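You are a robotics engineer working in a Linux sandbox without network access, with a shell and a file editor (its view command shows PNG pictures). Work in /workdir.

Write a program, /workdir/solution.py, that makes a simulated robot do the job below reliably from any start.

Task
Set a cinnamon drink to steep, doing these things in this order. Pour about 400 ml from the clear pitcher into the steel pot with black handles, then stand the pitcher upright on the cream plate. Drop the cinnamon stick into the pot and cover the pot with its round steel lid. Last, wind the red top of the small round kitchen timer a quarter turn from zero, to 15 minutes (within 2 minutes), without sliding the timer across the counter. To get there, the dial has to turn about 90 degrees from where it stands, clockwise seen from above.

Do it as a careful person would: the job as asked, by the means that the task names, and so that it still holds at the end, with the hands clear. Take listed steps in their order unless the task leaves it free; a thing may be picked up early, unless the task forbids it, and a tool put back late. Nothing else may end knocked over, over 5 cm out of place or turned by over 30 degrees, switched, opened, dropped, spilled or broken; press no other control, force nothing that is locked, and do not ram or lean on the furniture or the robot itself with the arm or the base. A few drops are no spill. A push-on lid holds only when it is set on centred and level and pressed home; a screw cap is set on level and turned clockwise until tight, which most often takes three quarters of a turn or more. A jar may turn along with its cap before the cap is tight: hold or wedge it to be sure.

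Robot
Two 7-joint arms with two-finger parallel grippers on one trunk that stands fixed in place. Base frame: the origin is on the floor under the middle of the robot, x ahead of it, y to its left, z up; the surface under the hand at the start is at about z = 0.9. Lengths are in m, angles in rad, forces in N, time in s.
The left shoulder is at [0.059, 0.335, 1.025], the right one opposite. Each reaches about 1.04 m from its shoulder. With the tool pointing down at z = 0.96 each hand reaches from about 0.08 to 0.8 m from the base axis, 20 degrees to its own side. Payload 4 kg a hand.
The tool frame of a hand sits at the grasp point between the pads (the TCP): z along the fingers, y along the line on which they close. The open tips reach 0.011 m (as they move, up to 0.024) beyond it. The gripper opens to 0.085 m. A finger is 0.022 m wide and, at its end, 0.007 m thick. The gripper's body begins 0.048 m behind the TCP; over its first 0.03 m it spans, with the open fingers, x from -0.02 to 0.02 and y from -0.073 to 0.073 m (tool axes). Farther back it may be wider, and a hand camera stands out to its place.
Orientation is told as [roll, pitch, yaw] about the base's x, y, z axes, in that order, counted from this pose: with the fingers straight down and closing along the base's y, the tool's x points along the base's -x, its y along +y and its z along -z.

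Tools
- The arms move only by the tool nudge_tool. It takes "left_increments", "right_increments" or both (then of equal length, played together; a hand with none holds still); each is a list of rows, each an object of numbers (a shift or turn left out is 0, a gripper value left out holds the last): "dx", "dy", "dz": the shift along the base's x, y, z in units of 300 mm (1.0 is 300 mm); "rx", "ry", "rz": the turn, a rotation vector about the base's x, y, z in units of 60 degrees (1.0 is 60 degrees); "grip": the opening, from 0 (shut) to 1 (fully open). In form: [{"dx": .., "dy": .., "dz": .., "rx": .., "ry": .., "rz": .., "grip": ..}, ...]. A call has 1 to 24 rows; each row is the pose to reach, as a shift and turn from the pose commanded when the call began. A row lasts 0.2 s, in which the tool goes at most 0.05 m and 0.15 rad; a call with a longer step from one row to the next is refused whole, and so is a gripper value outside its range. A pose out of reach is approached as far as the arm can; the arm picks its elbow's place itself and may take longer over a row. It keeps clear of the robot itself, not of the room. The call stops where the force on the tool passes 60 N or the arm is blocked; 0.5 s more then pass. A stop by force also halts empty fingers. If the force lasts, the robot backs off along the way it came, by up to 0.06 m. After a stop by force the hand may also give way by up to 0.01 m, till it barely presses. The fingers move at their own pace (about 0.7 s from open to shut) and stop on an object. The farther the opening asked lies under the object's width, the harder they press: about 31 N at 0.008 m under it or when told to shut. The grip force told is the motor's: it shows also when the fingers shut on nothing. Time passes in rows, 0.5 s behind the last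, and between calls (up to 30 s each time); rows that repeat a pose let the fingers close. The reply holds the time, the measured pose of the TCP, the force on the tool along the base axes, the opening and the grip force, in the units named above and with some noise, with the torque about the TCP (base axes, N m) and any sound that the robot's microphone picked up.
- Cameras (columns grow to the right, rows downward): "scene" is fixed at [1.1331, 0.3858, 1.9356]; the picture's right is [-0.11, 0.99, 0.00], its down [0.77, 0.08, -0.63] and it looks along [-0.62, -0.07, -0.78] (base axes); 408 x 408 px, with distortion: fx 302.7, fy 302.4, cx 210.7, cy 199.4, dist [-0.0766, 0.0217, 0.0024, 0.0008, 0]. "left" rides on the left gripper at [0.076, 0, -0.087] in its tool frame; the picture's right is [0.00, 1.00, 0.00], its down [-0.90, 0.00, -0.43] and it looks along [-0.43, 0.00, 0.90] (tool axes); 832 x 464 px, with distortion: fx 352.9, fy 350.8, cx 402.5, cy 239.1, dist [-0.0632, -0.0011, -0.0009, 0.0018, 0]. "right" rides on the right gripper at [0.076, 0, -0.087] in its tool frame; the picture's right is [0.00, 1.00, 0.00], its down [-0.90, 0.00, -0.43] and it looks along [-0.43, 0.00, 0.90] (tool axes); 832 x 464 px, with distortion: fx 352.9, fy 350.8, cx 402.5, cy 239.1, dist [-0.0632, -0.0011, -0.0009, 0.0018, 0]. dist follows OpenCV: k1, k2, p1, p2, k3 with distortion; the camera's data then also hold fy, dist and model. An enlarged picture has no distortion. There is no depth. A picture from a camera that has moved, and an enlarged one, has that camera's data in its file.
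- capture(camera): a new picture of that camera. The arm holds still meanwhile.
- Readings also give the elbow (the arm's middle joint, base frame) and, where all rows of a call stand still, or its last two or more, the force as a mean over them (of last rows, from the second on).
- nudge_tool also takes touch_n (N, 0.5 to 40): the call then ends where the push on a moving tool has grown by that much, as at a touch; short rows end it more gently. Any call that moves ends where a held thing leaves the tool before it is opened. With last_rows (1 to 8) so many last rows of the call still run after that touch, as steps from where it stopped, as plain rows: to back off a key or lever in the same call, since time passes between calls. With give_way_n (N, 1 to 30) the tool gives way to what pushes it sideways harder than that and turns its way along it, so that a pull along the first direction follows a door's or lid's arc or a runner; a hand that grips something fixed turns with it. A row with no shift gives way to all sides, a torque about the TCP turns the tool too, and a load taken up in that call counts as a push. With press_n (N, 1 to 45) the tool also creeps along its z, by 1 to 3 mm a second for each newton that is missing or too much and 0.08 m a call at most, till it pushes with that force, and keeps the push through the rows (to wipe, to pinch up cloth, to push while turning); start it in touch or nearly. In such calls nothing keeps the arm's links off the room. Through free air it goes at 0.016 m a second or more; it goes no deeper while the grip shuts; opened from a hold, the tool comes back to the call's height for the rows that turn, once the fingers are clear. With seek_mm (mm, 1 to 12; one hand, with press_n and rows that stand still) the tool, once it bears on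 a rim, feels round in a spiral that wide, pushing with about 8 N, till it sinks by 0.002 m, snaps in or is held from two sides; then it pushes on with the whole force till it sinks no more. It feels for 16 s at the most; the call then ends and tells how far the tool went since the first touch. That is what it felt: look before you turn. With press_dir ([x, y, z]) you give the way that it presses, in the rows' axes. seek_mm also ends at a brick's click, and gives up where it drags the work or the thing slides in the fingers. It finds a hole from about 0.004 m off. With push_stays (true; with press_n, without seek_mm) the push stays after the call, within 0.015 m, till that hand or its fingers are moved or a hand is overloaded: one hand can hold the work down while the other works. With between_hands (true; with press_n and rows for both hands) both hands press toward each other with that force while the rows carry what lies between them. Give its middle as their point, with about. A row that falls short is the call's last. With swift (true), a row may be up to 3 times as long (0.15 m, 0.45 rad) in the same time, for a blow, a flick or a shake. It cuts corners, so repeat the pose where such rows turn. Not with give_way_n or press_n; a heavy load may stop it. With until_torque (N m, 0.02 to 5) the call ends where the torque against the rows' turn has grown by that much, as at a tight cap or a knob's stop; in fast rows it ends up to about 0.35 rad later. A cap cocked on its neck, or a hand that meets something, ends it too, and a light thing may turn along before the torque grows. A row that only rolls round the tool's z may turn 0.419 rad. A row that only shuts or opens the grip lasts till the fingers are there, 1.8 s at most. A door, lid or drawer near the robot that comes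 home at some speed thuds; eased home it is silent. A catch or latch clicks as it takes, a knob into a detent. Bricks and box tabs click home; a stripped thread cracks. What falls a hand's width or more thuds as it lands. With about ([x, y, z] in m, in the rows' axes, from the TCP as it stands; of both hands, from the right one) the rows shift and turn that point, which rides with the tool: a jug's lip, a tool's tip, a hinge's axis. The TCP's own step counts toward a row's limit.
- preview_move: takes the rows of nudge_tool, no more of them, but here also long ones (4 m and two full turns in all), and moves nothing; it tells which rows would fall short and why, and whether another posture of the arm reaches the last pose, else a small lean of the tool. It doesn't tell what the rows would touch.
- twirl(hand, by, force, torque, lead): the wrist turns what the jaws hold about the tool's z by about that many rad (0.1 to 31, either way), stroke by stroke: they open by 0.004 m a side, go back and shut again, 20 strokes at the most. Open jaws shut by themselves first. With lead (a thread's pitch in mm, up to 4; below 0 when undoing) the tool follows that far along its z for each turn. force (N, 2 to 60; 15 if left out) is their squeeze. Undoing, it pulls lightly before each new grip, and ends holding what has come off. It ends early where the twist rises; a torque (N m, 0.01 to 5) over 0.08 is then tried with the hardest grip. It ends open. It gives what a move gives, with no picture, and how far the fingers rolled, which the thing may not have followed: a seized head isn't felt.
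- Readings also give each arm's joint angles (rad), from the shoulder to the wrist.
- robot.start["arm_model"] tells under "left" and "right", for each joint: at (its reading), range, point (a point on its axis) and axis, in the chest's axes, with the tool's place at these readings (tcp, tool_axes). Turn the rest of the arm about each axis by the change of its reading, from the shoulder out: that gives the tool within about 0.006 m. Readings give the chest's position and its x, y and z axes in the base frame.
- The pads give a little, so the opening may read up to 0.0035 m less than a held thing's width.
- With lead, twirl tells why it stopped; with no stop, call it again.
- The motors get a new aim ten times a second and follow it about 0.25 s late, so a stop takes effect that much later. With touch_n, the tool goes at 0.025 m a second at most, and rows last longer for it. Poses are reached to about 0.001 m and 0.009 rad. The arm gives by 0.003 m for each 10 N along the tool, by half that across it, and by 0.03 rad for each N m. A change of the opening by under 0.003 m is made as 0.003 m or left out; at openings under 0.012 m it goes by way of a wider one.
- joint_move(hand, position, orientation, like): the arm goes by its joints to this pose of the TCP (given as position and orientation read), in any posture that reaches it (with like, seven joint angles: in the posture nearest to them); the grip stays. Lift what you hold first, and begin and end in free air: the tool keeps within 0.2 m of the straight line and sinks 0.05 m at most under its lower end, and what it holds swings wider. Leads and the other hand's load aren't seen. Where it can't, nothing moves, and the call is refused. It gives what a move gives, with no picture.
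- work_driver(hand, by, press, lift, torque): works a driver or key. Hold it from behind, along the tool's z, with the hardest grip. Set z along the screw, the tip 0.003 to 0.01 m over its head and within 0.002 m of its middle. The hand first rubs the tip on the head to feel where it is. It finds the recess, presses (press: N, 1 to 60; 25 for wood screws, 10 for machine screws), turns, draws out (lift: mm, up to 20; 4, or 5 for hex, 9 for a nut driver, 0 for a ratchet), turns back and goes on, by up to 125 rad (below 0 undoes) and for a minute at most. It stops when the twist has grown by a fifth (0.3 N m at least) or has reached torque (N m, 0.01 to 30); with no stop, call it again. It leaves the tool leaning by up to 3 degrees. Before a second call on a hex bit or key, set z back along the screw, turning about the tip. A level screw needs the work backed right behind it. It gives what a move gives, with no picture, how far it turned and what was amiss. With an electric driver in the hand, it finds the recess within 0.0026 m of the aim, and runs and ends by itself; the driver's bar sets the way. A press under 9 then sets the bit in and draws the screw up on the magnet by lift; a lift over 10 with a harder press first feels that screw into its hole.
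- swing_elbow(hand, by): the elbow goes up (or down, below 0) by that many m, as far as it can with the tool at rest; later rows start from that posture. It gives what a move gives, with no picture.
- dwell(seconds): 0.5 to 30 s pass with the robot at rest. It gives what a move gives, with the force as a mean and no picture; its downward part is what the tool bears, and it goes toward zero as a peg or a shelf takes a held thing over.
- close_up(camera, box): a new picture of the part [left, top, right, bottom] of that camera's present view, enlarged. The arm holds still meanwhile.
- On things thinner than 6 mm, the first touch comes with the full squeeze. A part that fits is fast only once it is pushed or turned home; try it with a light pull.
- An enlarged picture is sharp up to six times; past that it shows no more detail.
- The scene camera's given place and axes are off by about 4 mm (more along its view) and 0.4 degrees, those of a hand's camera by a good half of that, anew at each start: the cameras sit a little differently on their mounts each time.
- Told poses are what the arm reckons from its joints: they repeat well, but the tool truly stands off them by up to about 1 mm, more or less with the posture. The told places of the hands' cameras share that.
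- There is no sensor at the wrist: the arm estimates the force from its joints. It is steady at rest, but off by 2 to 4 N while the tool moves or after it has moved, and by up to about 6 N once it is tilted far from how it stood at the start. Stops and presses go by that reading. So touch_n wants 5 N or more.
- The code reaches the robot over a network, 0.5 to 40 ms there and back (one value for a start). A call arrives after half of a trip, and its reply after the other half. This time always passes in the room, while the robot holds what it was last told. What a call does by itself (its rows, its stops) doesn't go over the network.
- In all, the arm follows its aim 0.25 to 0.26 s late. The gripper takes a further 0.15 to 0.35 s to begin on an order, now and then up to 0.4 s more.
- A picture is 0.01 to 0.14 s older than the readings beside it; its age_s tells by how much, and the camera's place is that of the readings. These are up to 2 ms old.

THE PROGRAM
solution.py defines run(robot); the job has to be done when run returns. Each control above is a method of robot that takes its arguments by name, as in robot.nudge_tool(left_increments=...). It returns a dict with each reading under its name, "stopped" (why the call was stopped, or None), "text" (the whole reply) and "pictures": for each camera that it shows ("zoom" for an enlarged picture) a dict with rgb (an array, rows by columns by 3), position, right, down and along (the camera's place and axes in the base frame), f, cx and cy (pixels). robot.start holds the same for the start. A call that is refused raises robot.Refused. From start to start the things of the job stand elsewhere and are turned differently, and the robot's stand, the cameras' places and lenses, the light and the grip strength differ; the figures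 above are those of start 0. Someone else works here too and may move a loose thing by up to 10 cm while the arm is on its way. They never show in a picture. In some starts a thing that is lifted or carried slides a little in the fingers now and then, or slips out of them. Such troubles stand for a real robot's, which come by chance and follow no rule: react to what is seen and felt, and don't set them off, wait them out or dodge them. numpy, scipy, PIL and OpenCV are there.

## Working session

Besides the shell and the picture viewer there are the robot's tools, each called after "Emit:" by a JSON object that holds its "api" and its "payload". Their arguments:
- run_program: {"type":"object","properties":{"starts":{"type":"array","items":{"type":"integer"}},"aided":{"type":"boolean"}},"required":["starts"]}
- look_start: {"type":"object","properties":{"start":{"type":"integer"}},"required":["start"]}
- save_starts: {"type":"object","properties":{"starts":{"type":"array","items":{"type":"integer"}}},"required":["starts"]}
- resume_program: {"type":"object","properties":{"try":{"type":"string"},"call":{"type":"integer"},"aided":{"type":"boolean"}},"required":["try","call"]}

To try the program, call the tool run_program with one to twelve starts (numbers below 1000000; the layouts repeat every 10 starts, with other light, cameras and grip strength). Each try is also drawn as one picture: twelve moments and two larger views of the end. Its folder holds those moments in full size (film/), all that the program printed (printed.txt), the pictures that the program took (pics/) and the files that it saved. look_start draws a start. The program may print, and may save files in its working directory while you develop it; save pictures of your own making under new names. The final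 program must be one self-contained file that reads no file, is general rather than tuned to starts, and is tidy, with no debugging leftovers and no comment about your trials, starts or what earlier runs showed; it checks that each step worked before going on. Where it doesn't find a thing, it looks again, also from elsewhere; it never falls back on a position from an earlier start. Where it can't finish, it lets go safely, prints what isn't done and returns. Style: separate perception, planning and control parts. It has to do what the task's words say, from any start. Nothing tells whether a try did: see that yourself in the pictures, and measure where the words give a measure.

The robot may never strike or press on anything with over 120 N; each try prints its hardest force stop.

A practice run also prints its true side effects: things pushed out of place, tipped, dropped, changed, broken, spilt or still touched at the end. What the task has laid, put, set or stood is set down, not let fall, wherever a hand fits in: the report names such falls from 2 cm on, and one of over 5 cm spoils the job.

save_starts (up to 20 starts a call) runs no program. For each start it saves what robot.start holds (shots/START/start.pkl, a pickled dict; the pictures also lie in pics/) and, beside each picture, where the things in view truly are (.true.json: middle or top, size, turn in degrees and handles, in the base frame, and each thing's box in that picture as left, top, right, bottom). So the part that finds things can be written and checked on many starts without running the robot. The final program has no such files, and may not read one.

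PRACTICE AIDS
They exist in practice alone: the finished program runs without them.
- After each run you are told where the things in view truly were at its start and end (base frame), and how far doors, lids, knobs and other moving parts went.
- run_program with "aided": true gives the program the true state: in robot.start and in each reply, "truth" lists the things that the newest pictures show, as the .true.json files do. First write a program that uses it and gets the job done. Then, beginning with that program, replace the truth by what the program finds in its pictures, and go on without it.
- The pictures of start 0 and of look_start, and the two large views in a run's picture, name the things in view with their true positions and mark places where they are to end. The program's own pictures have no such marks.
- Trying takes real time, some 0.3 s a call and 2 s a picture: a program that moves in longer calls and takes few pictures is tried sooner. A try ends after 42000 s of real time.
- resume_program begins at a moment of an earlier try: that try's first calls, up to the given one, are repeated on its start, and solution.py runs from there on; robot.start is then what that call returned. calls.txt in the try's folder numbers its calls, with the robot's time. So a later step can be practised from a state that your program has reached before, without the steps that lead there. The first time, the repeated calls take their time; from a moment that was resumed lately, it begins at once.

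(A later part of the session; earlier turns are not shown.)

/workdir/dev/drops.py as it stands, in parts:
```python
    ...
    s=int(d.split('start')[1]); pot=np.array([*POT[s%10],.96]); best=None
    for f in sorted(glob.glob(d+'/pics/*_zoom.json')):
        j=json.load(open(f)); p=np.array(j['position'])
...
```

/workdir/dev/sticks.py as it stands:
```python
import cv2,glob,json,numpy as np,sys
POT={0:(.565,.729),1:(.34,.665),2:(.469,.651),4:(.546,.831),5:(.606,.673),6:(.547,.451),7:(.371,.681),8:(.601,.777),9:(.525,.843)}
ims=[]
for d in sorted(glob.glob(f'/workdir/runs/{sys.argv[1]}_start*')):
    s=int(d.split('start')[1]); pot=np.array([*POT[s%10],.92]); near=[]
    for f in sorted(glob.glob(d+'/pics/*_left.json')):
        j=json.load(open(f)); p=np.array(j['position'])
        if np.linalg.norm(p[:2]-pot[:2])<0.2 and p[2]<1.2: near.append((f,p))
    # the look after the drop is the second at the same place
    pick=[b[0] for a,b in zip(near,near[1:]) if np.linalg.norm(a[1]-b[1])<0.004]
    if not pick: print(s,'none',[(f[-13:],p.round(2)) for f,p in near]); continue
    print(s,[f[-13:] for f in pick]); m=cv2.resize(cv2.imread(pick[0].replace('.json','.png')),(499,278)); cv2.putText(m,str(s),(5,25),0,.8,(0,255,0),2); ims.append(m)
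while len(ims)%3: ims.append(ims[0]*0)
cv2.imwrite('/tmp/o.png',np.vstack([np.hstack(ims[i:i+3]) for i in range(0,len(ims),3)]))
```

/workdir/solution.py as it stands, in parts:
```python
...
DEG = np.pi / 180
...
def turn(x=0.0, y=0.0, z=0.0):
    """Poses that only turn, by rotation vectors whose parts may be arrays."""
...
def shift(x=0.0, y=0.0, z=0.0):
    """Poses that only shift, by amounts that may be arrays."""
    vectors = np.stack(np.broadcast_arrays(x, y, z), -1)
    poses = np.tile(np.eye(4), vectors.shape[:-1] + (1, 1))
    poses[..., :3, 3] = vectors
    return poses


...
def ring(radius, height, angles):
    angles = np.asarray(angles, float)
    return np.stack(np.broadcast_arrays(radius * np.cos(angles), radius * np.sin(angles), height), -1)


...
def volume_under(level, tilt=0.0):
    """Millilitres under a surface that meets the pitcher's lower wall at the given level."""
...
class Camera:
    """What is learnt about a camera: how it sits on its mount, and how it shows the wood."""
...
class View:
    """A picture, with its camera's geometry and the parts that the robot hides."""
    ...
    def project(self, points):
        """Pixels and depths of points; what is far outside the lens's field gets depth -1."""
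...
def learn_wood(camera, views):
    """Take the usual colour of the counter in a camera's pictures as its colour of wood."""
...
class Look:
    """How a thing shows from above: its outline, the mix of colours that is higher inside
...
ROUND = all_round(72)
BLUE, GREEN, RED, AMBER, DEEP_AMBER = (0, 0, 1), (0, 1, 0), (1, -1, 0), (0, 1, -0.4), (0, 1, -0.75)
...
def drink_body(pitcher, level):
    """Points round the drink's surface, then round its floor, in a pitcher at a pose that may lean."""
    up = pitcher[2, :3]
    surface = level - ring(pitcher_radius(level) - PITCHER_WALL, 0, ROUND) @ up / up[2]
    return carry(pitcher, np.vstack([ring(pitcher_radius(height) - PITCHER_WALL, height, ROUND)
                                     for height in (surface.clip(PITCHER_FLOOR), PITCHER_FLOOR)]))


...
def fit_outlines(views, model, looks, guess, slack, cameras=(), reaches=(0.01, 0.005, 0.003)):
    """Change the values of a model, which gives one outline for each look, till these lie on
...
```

```bash
cd /workdir; python3 dev/sticks.py 041; cp /tmp/o.png /tmp/o1.png; cat > dev/amounts.py <<'E'
import sys,json,glob,re; sys.path.insert(0,'/workdir')
from solution import *
from PIL import Image
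def load(f,cam):
    j=json.load(open(f)); j['rgb']=np.array(Image.open(f.replace('.json','.png')).convert('RGB')); return View(j,cam)
END={238:(.519,.278,-33),221:(.563,.112,-11),224:(.667,.39,166),227:(.633,.326,169),229:(.615,.294,134),230:(.614,.271,152),232:(.677,.075,123),235:(.756,.287,-125),226:(.555,.159,-25),248:(.554,.269,-168),228:(.527,.267,4)}
ims=[]
for s,(x,y,yaw) in END.items():
    d=glob.glob(f'/workdir/runs/*_start{s}')[0]+'/pics'; xy=np.array([x,y])+turn(z=yaw*DEG)[:2,:2]@[0.0195,-0.002]
    cams=dict(right=Camera((.002,.005)),scene=Camera((.004,.007)))
    for n,cam in cams.items(): learn_wood(cam,[load(f,cam) for f in sorted(glob.glob(f'{d}/*_{n}.json'))[:4]])
    fs=sorted(glob.glob(d+'/*.json')); out=[]
    # the last right and scene zooms that are centred on the pitcher on the plate
    pair={}
    for a,b in zip(fs,fs[1:]):
        n=a[:-5].split('_')[-1]
        if b.endswith('zoom.json') and n in cams:
            v=load(b,cams[n]); px,dep=v.project(np.array([[*xy,0.964]]))
            if dep[0]>0 and np.abs(px[0]/v.size-.5).max()<.3 and np.linalg.norm(px[0]/v.size-.5)<(.3 if n=='right' else .07): pair[n]=(b,v)
    k=int(pair['scene'][0].split('/')[-1][:3]); views=[load(f'{d}/{k-2:03d}_zoom.json',cams['right']),pair['scene'][1]]
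    for vs in ([views[0]],[views[1]],views):
        fits=[fit_outlines(vs,lambda v:[drink_body(shift(v[0],v[1],v[3]),v[2])],[Look(ring(0,0,ROUND),DEEP_AMBER,.12,(),())],[*xy,l,.905],[.01,.01,.04,.003],reaches=(.015,.008,.004,.003)) for l in(.055,.07,.085)]
        f=max(fits,key=lambda f:f.support); out.append('%.0f (%.2f)'%(volume_under(.1195)-volume_under(f.values[2]),f.support))
    print(s,k,out)
    v=views[0]; m=np.ascontiguousarray(v.rgb[:,:,::-1].clip(0,255).astype(np.uint8)); px=v.project(drink_body(shift(f.values[0],f.values[1],f.values[3]),f.values[2]))[0]
    for p in px[::3]: cv2.circle(m,(int(p[0]),int(p[1])),1,(255,0,0),-1)
    c=px.mean(0); m=cv2.getRectSubPix(m,(300,300),(float(c[0]),float(c[1]-20))); cv2.putText(m,str(s),(5,25),0,.8,(0,255,0),2); ims.append(m)
ims.append(ims[0]*0); cv2.imwrite('/tmp/o2.png',np.vstack([np.hstack(ims[i:i+4]) for i in range(0,12,4)]))
E
python3 dev/amounts.py
```

```text
226 ['183_left.json', '184_left.json']
230 ['149_left.json', '150_left.json']
232 ['136_left.json', '137_left.json']
235 ['153_left.json', '154_left.json']
248 ['119_left.json', '120_left.json']
238 102 ['401 (0.84)', '415 (0.75)', '414 (0.52)']
221 114 ['391 (0.72)', '421 (0.62)', '407 (0.38)']
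224 136 ['388 (0.80)', '394 (0.73)', '396 (0.43)']
227 97 ['386 (0.78)', '397 (0.47)', '405 (0.39)']
229 98 ['388 (0.70)', '410 (0.62)', '518 (0.37)']
230 104 ['398 (0.69)', '415 (0.61)', '464 (0.41)']
232 118 ['395 (0.70)', '419 (0.69)', '406 (0.43)']
235 134 ['394 (0.75)', '407 (0.62)', '391 (0.56)']
226 166 ['363 (0.81)', '390 (0.70)', '409 (0.51)']
248 101 ['410 (0.61)', '398 (0.56)', '402 (0.37)']
228 128 ['500 (0.77)', '514 (0.69)', '548 (0.52)']
```

View /tmp/o1.png

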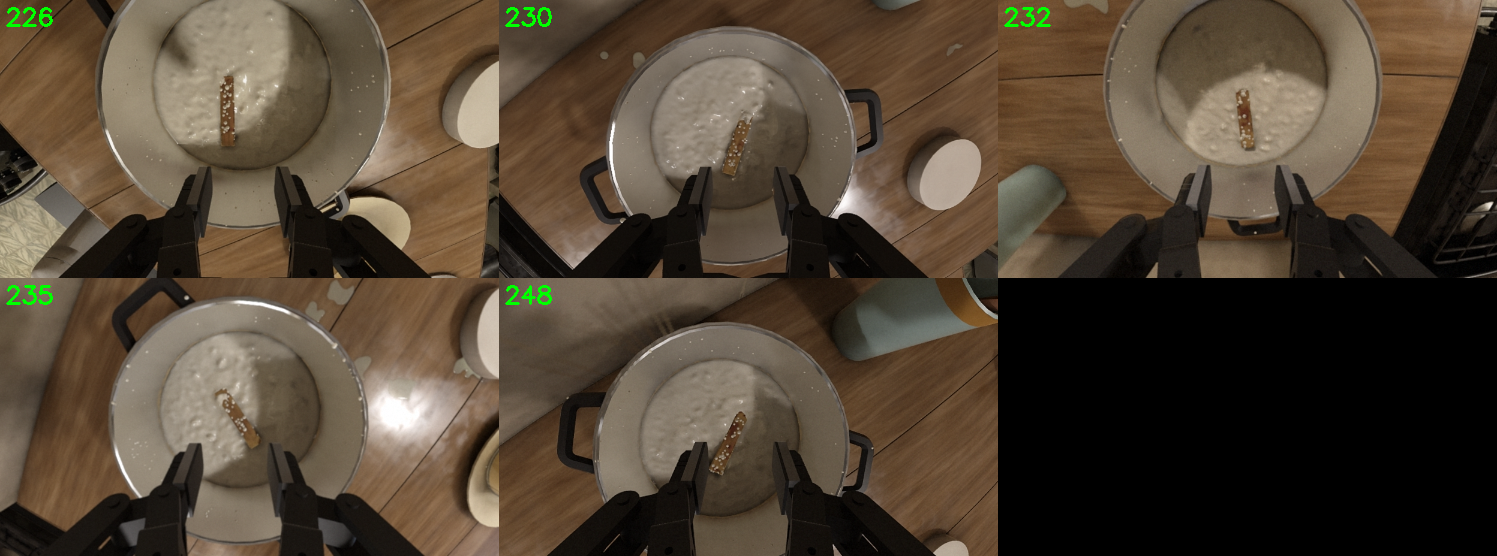

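View /tmp/o2.png

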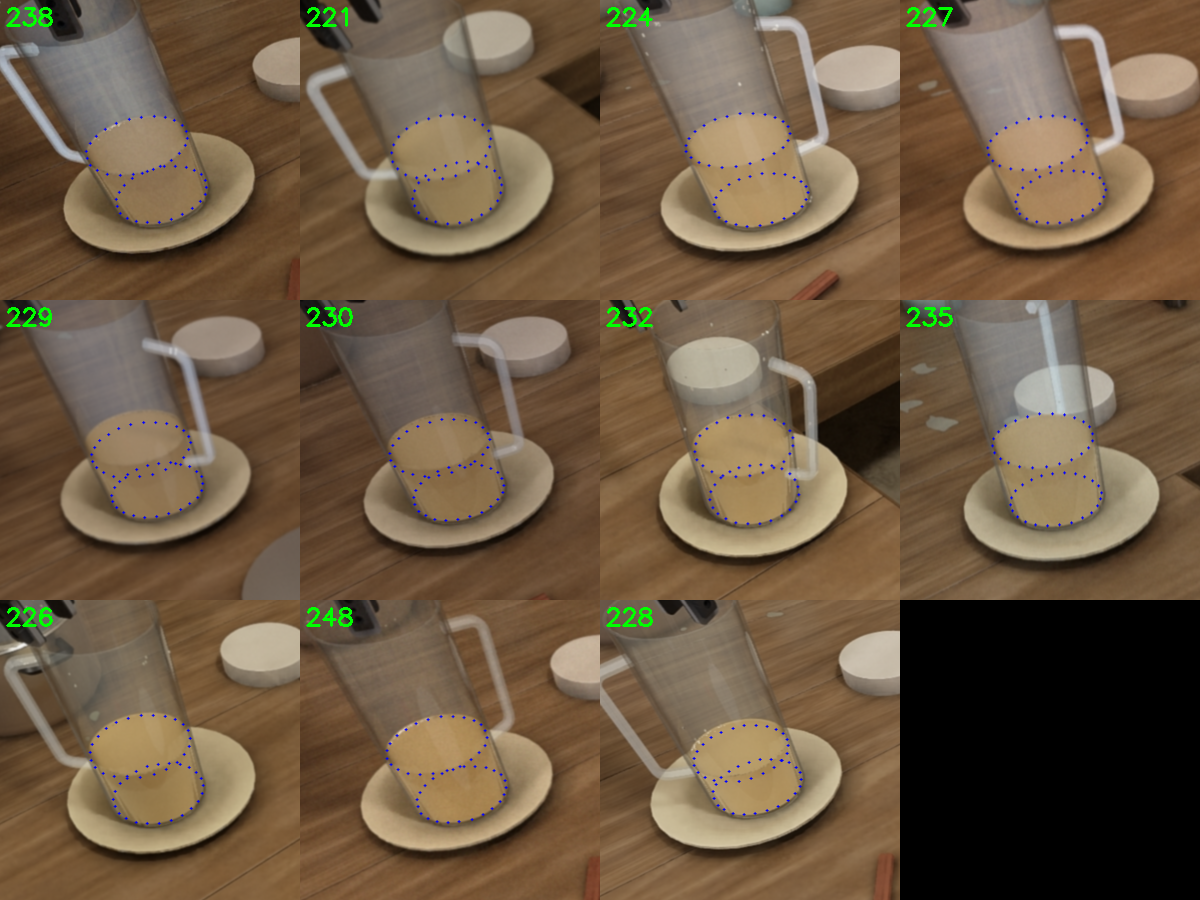

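View /workdir/runs/041_start226/film.png

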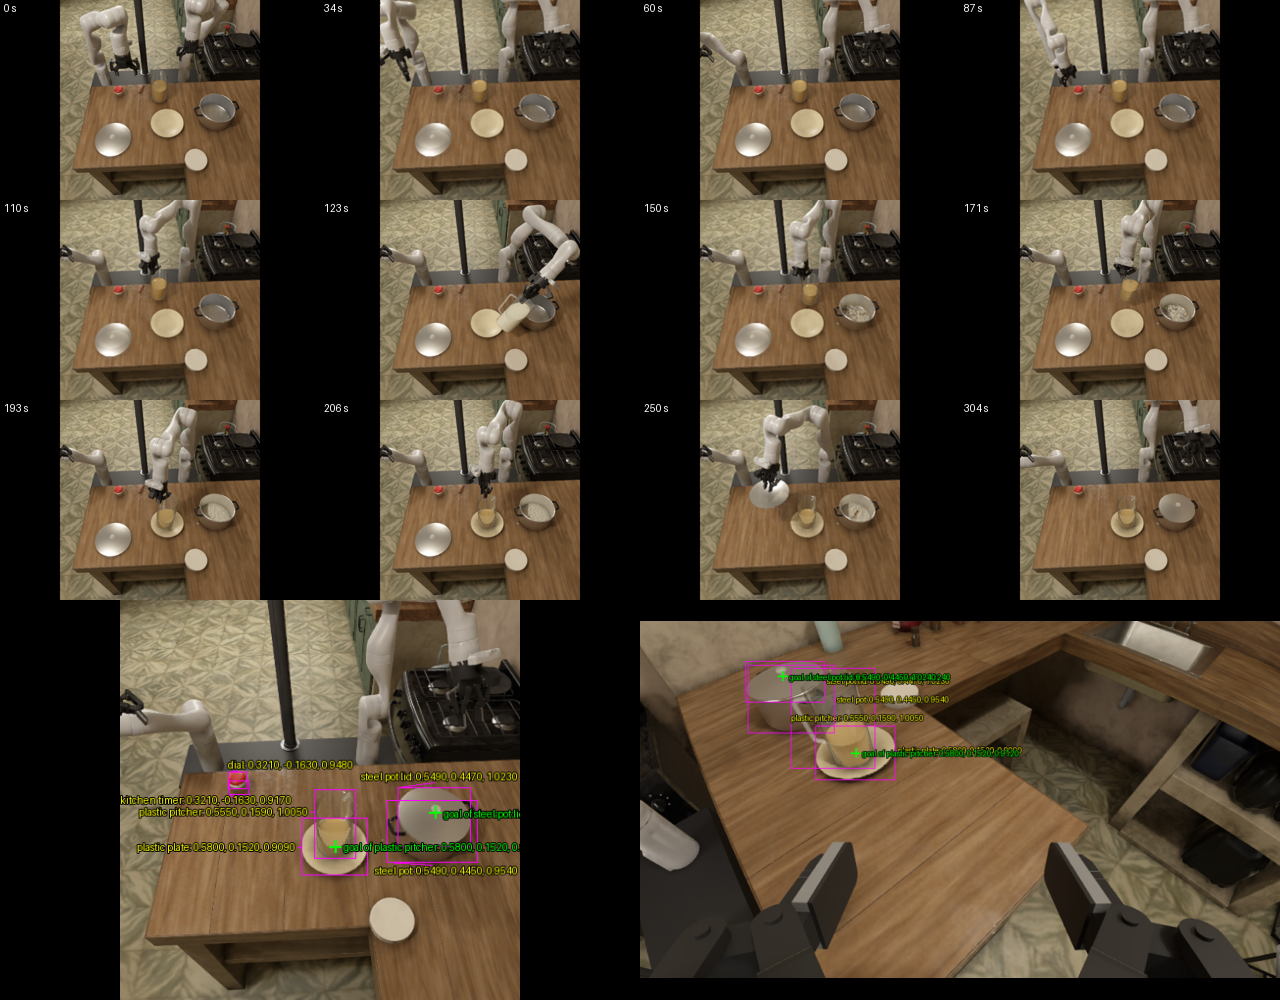

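View /workdir/runs/041_start232/film.png

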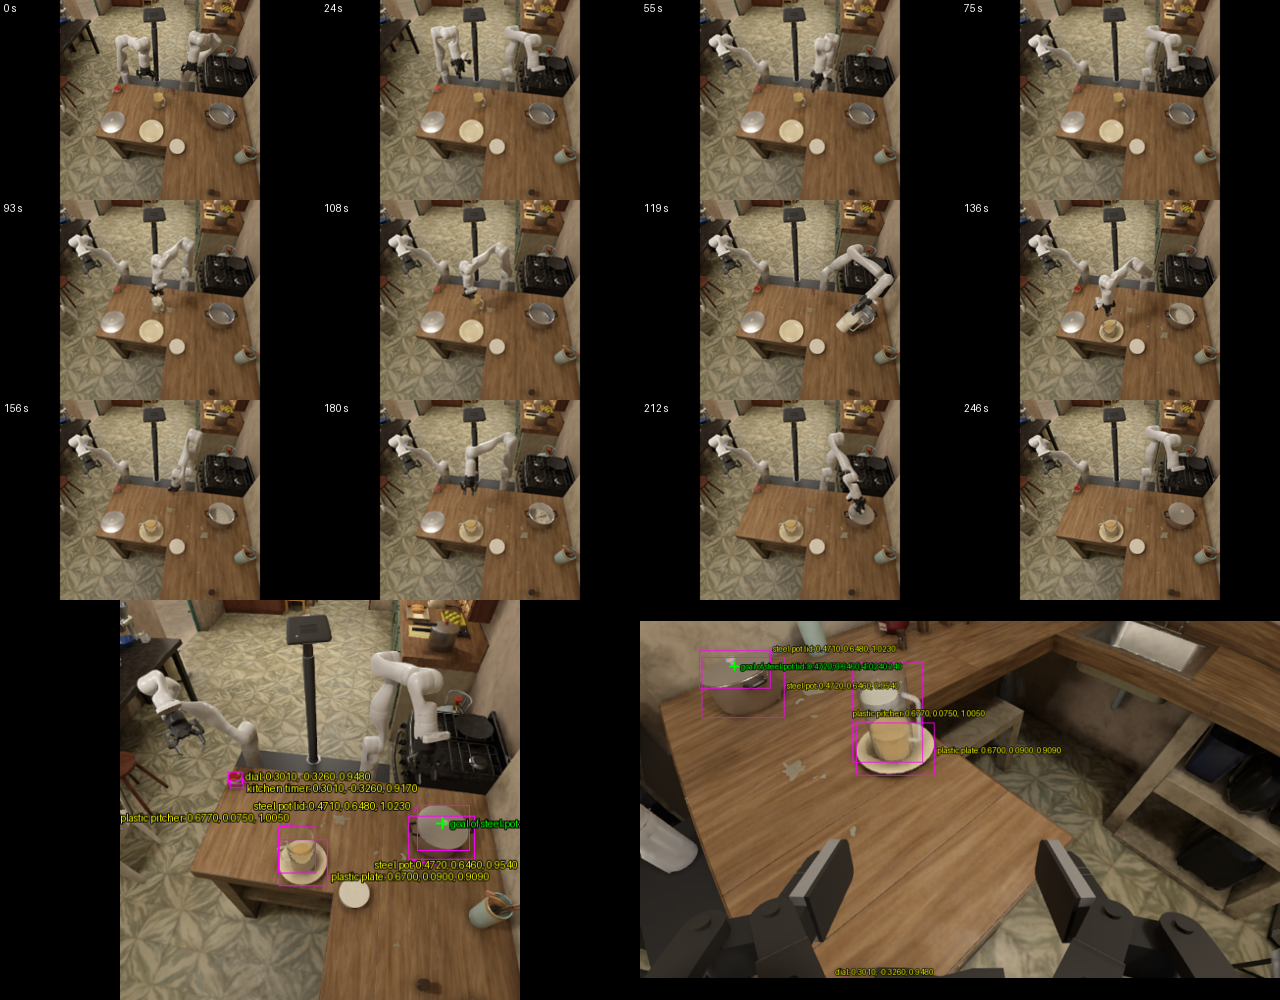

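```bash
cd /workdir && md5sum solution.py dev/final_v3.py runs/040_start238/solution.py runs/041_start248/solution.py; grep -nE "open\(|pickle|truth|import os|/workdir" solution.py
```

```text
82ea671a4761f9d9c753ed5de728d531  solution.py
82ea671a4761f9d9c753ed5de728d531  dev/final_v3.py
82ea671a4761f9d9c753ed5de728d531  runs/040_start238/solution.py
82ea671a4761f9d9c753ed5de728d531  runs/041_start248/solution.py
```

```bash
cd /workdir && md5sum solution.py dev/final_v3.py && python3 -m py_compile solution.py && echo compiles && wc -l solution.py && grep -nE "open\(|truth|pickle|np\.load|imread|imwrite" solution.py | head
```

```text
82ea671a4761f9d9c753ed5de728d531  solution.py
82ea671a4761f9d9c753ed5de728d531  dev/final_v3.py
compiles
1965 solution.py
```

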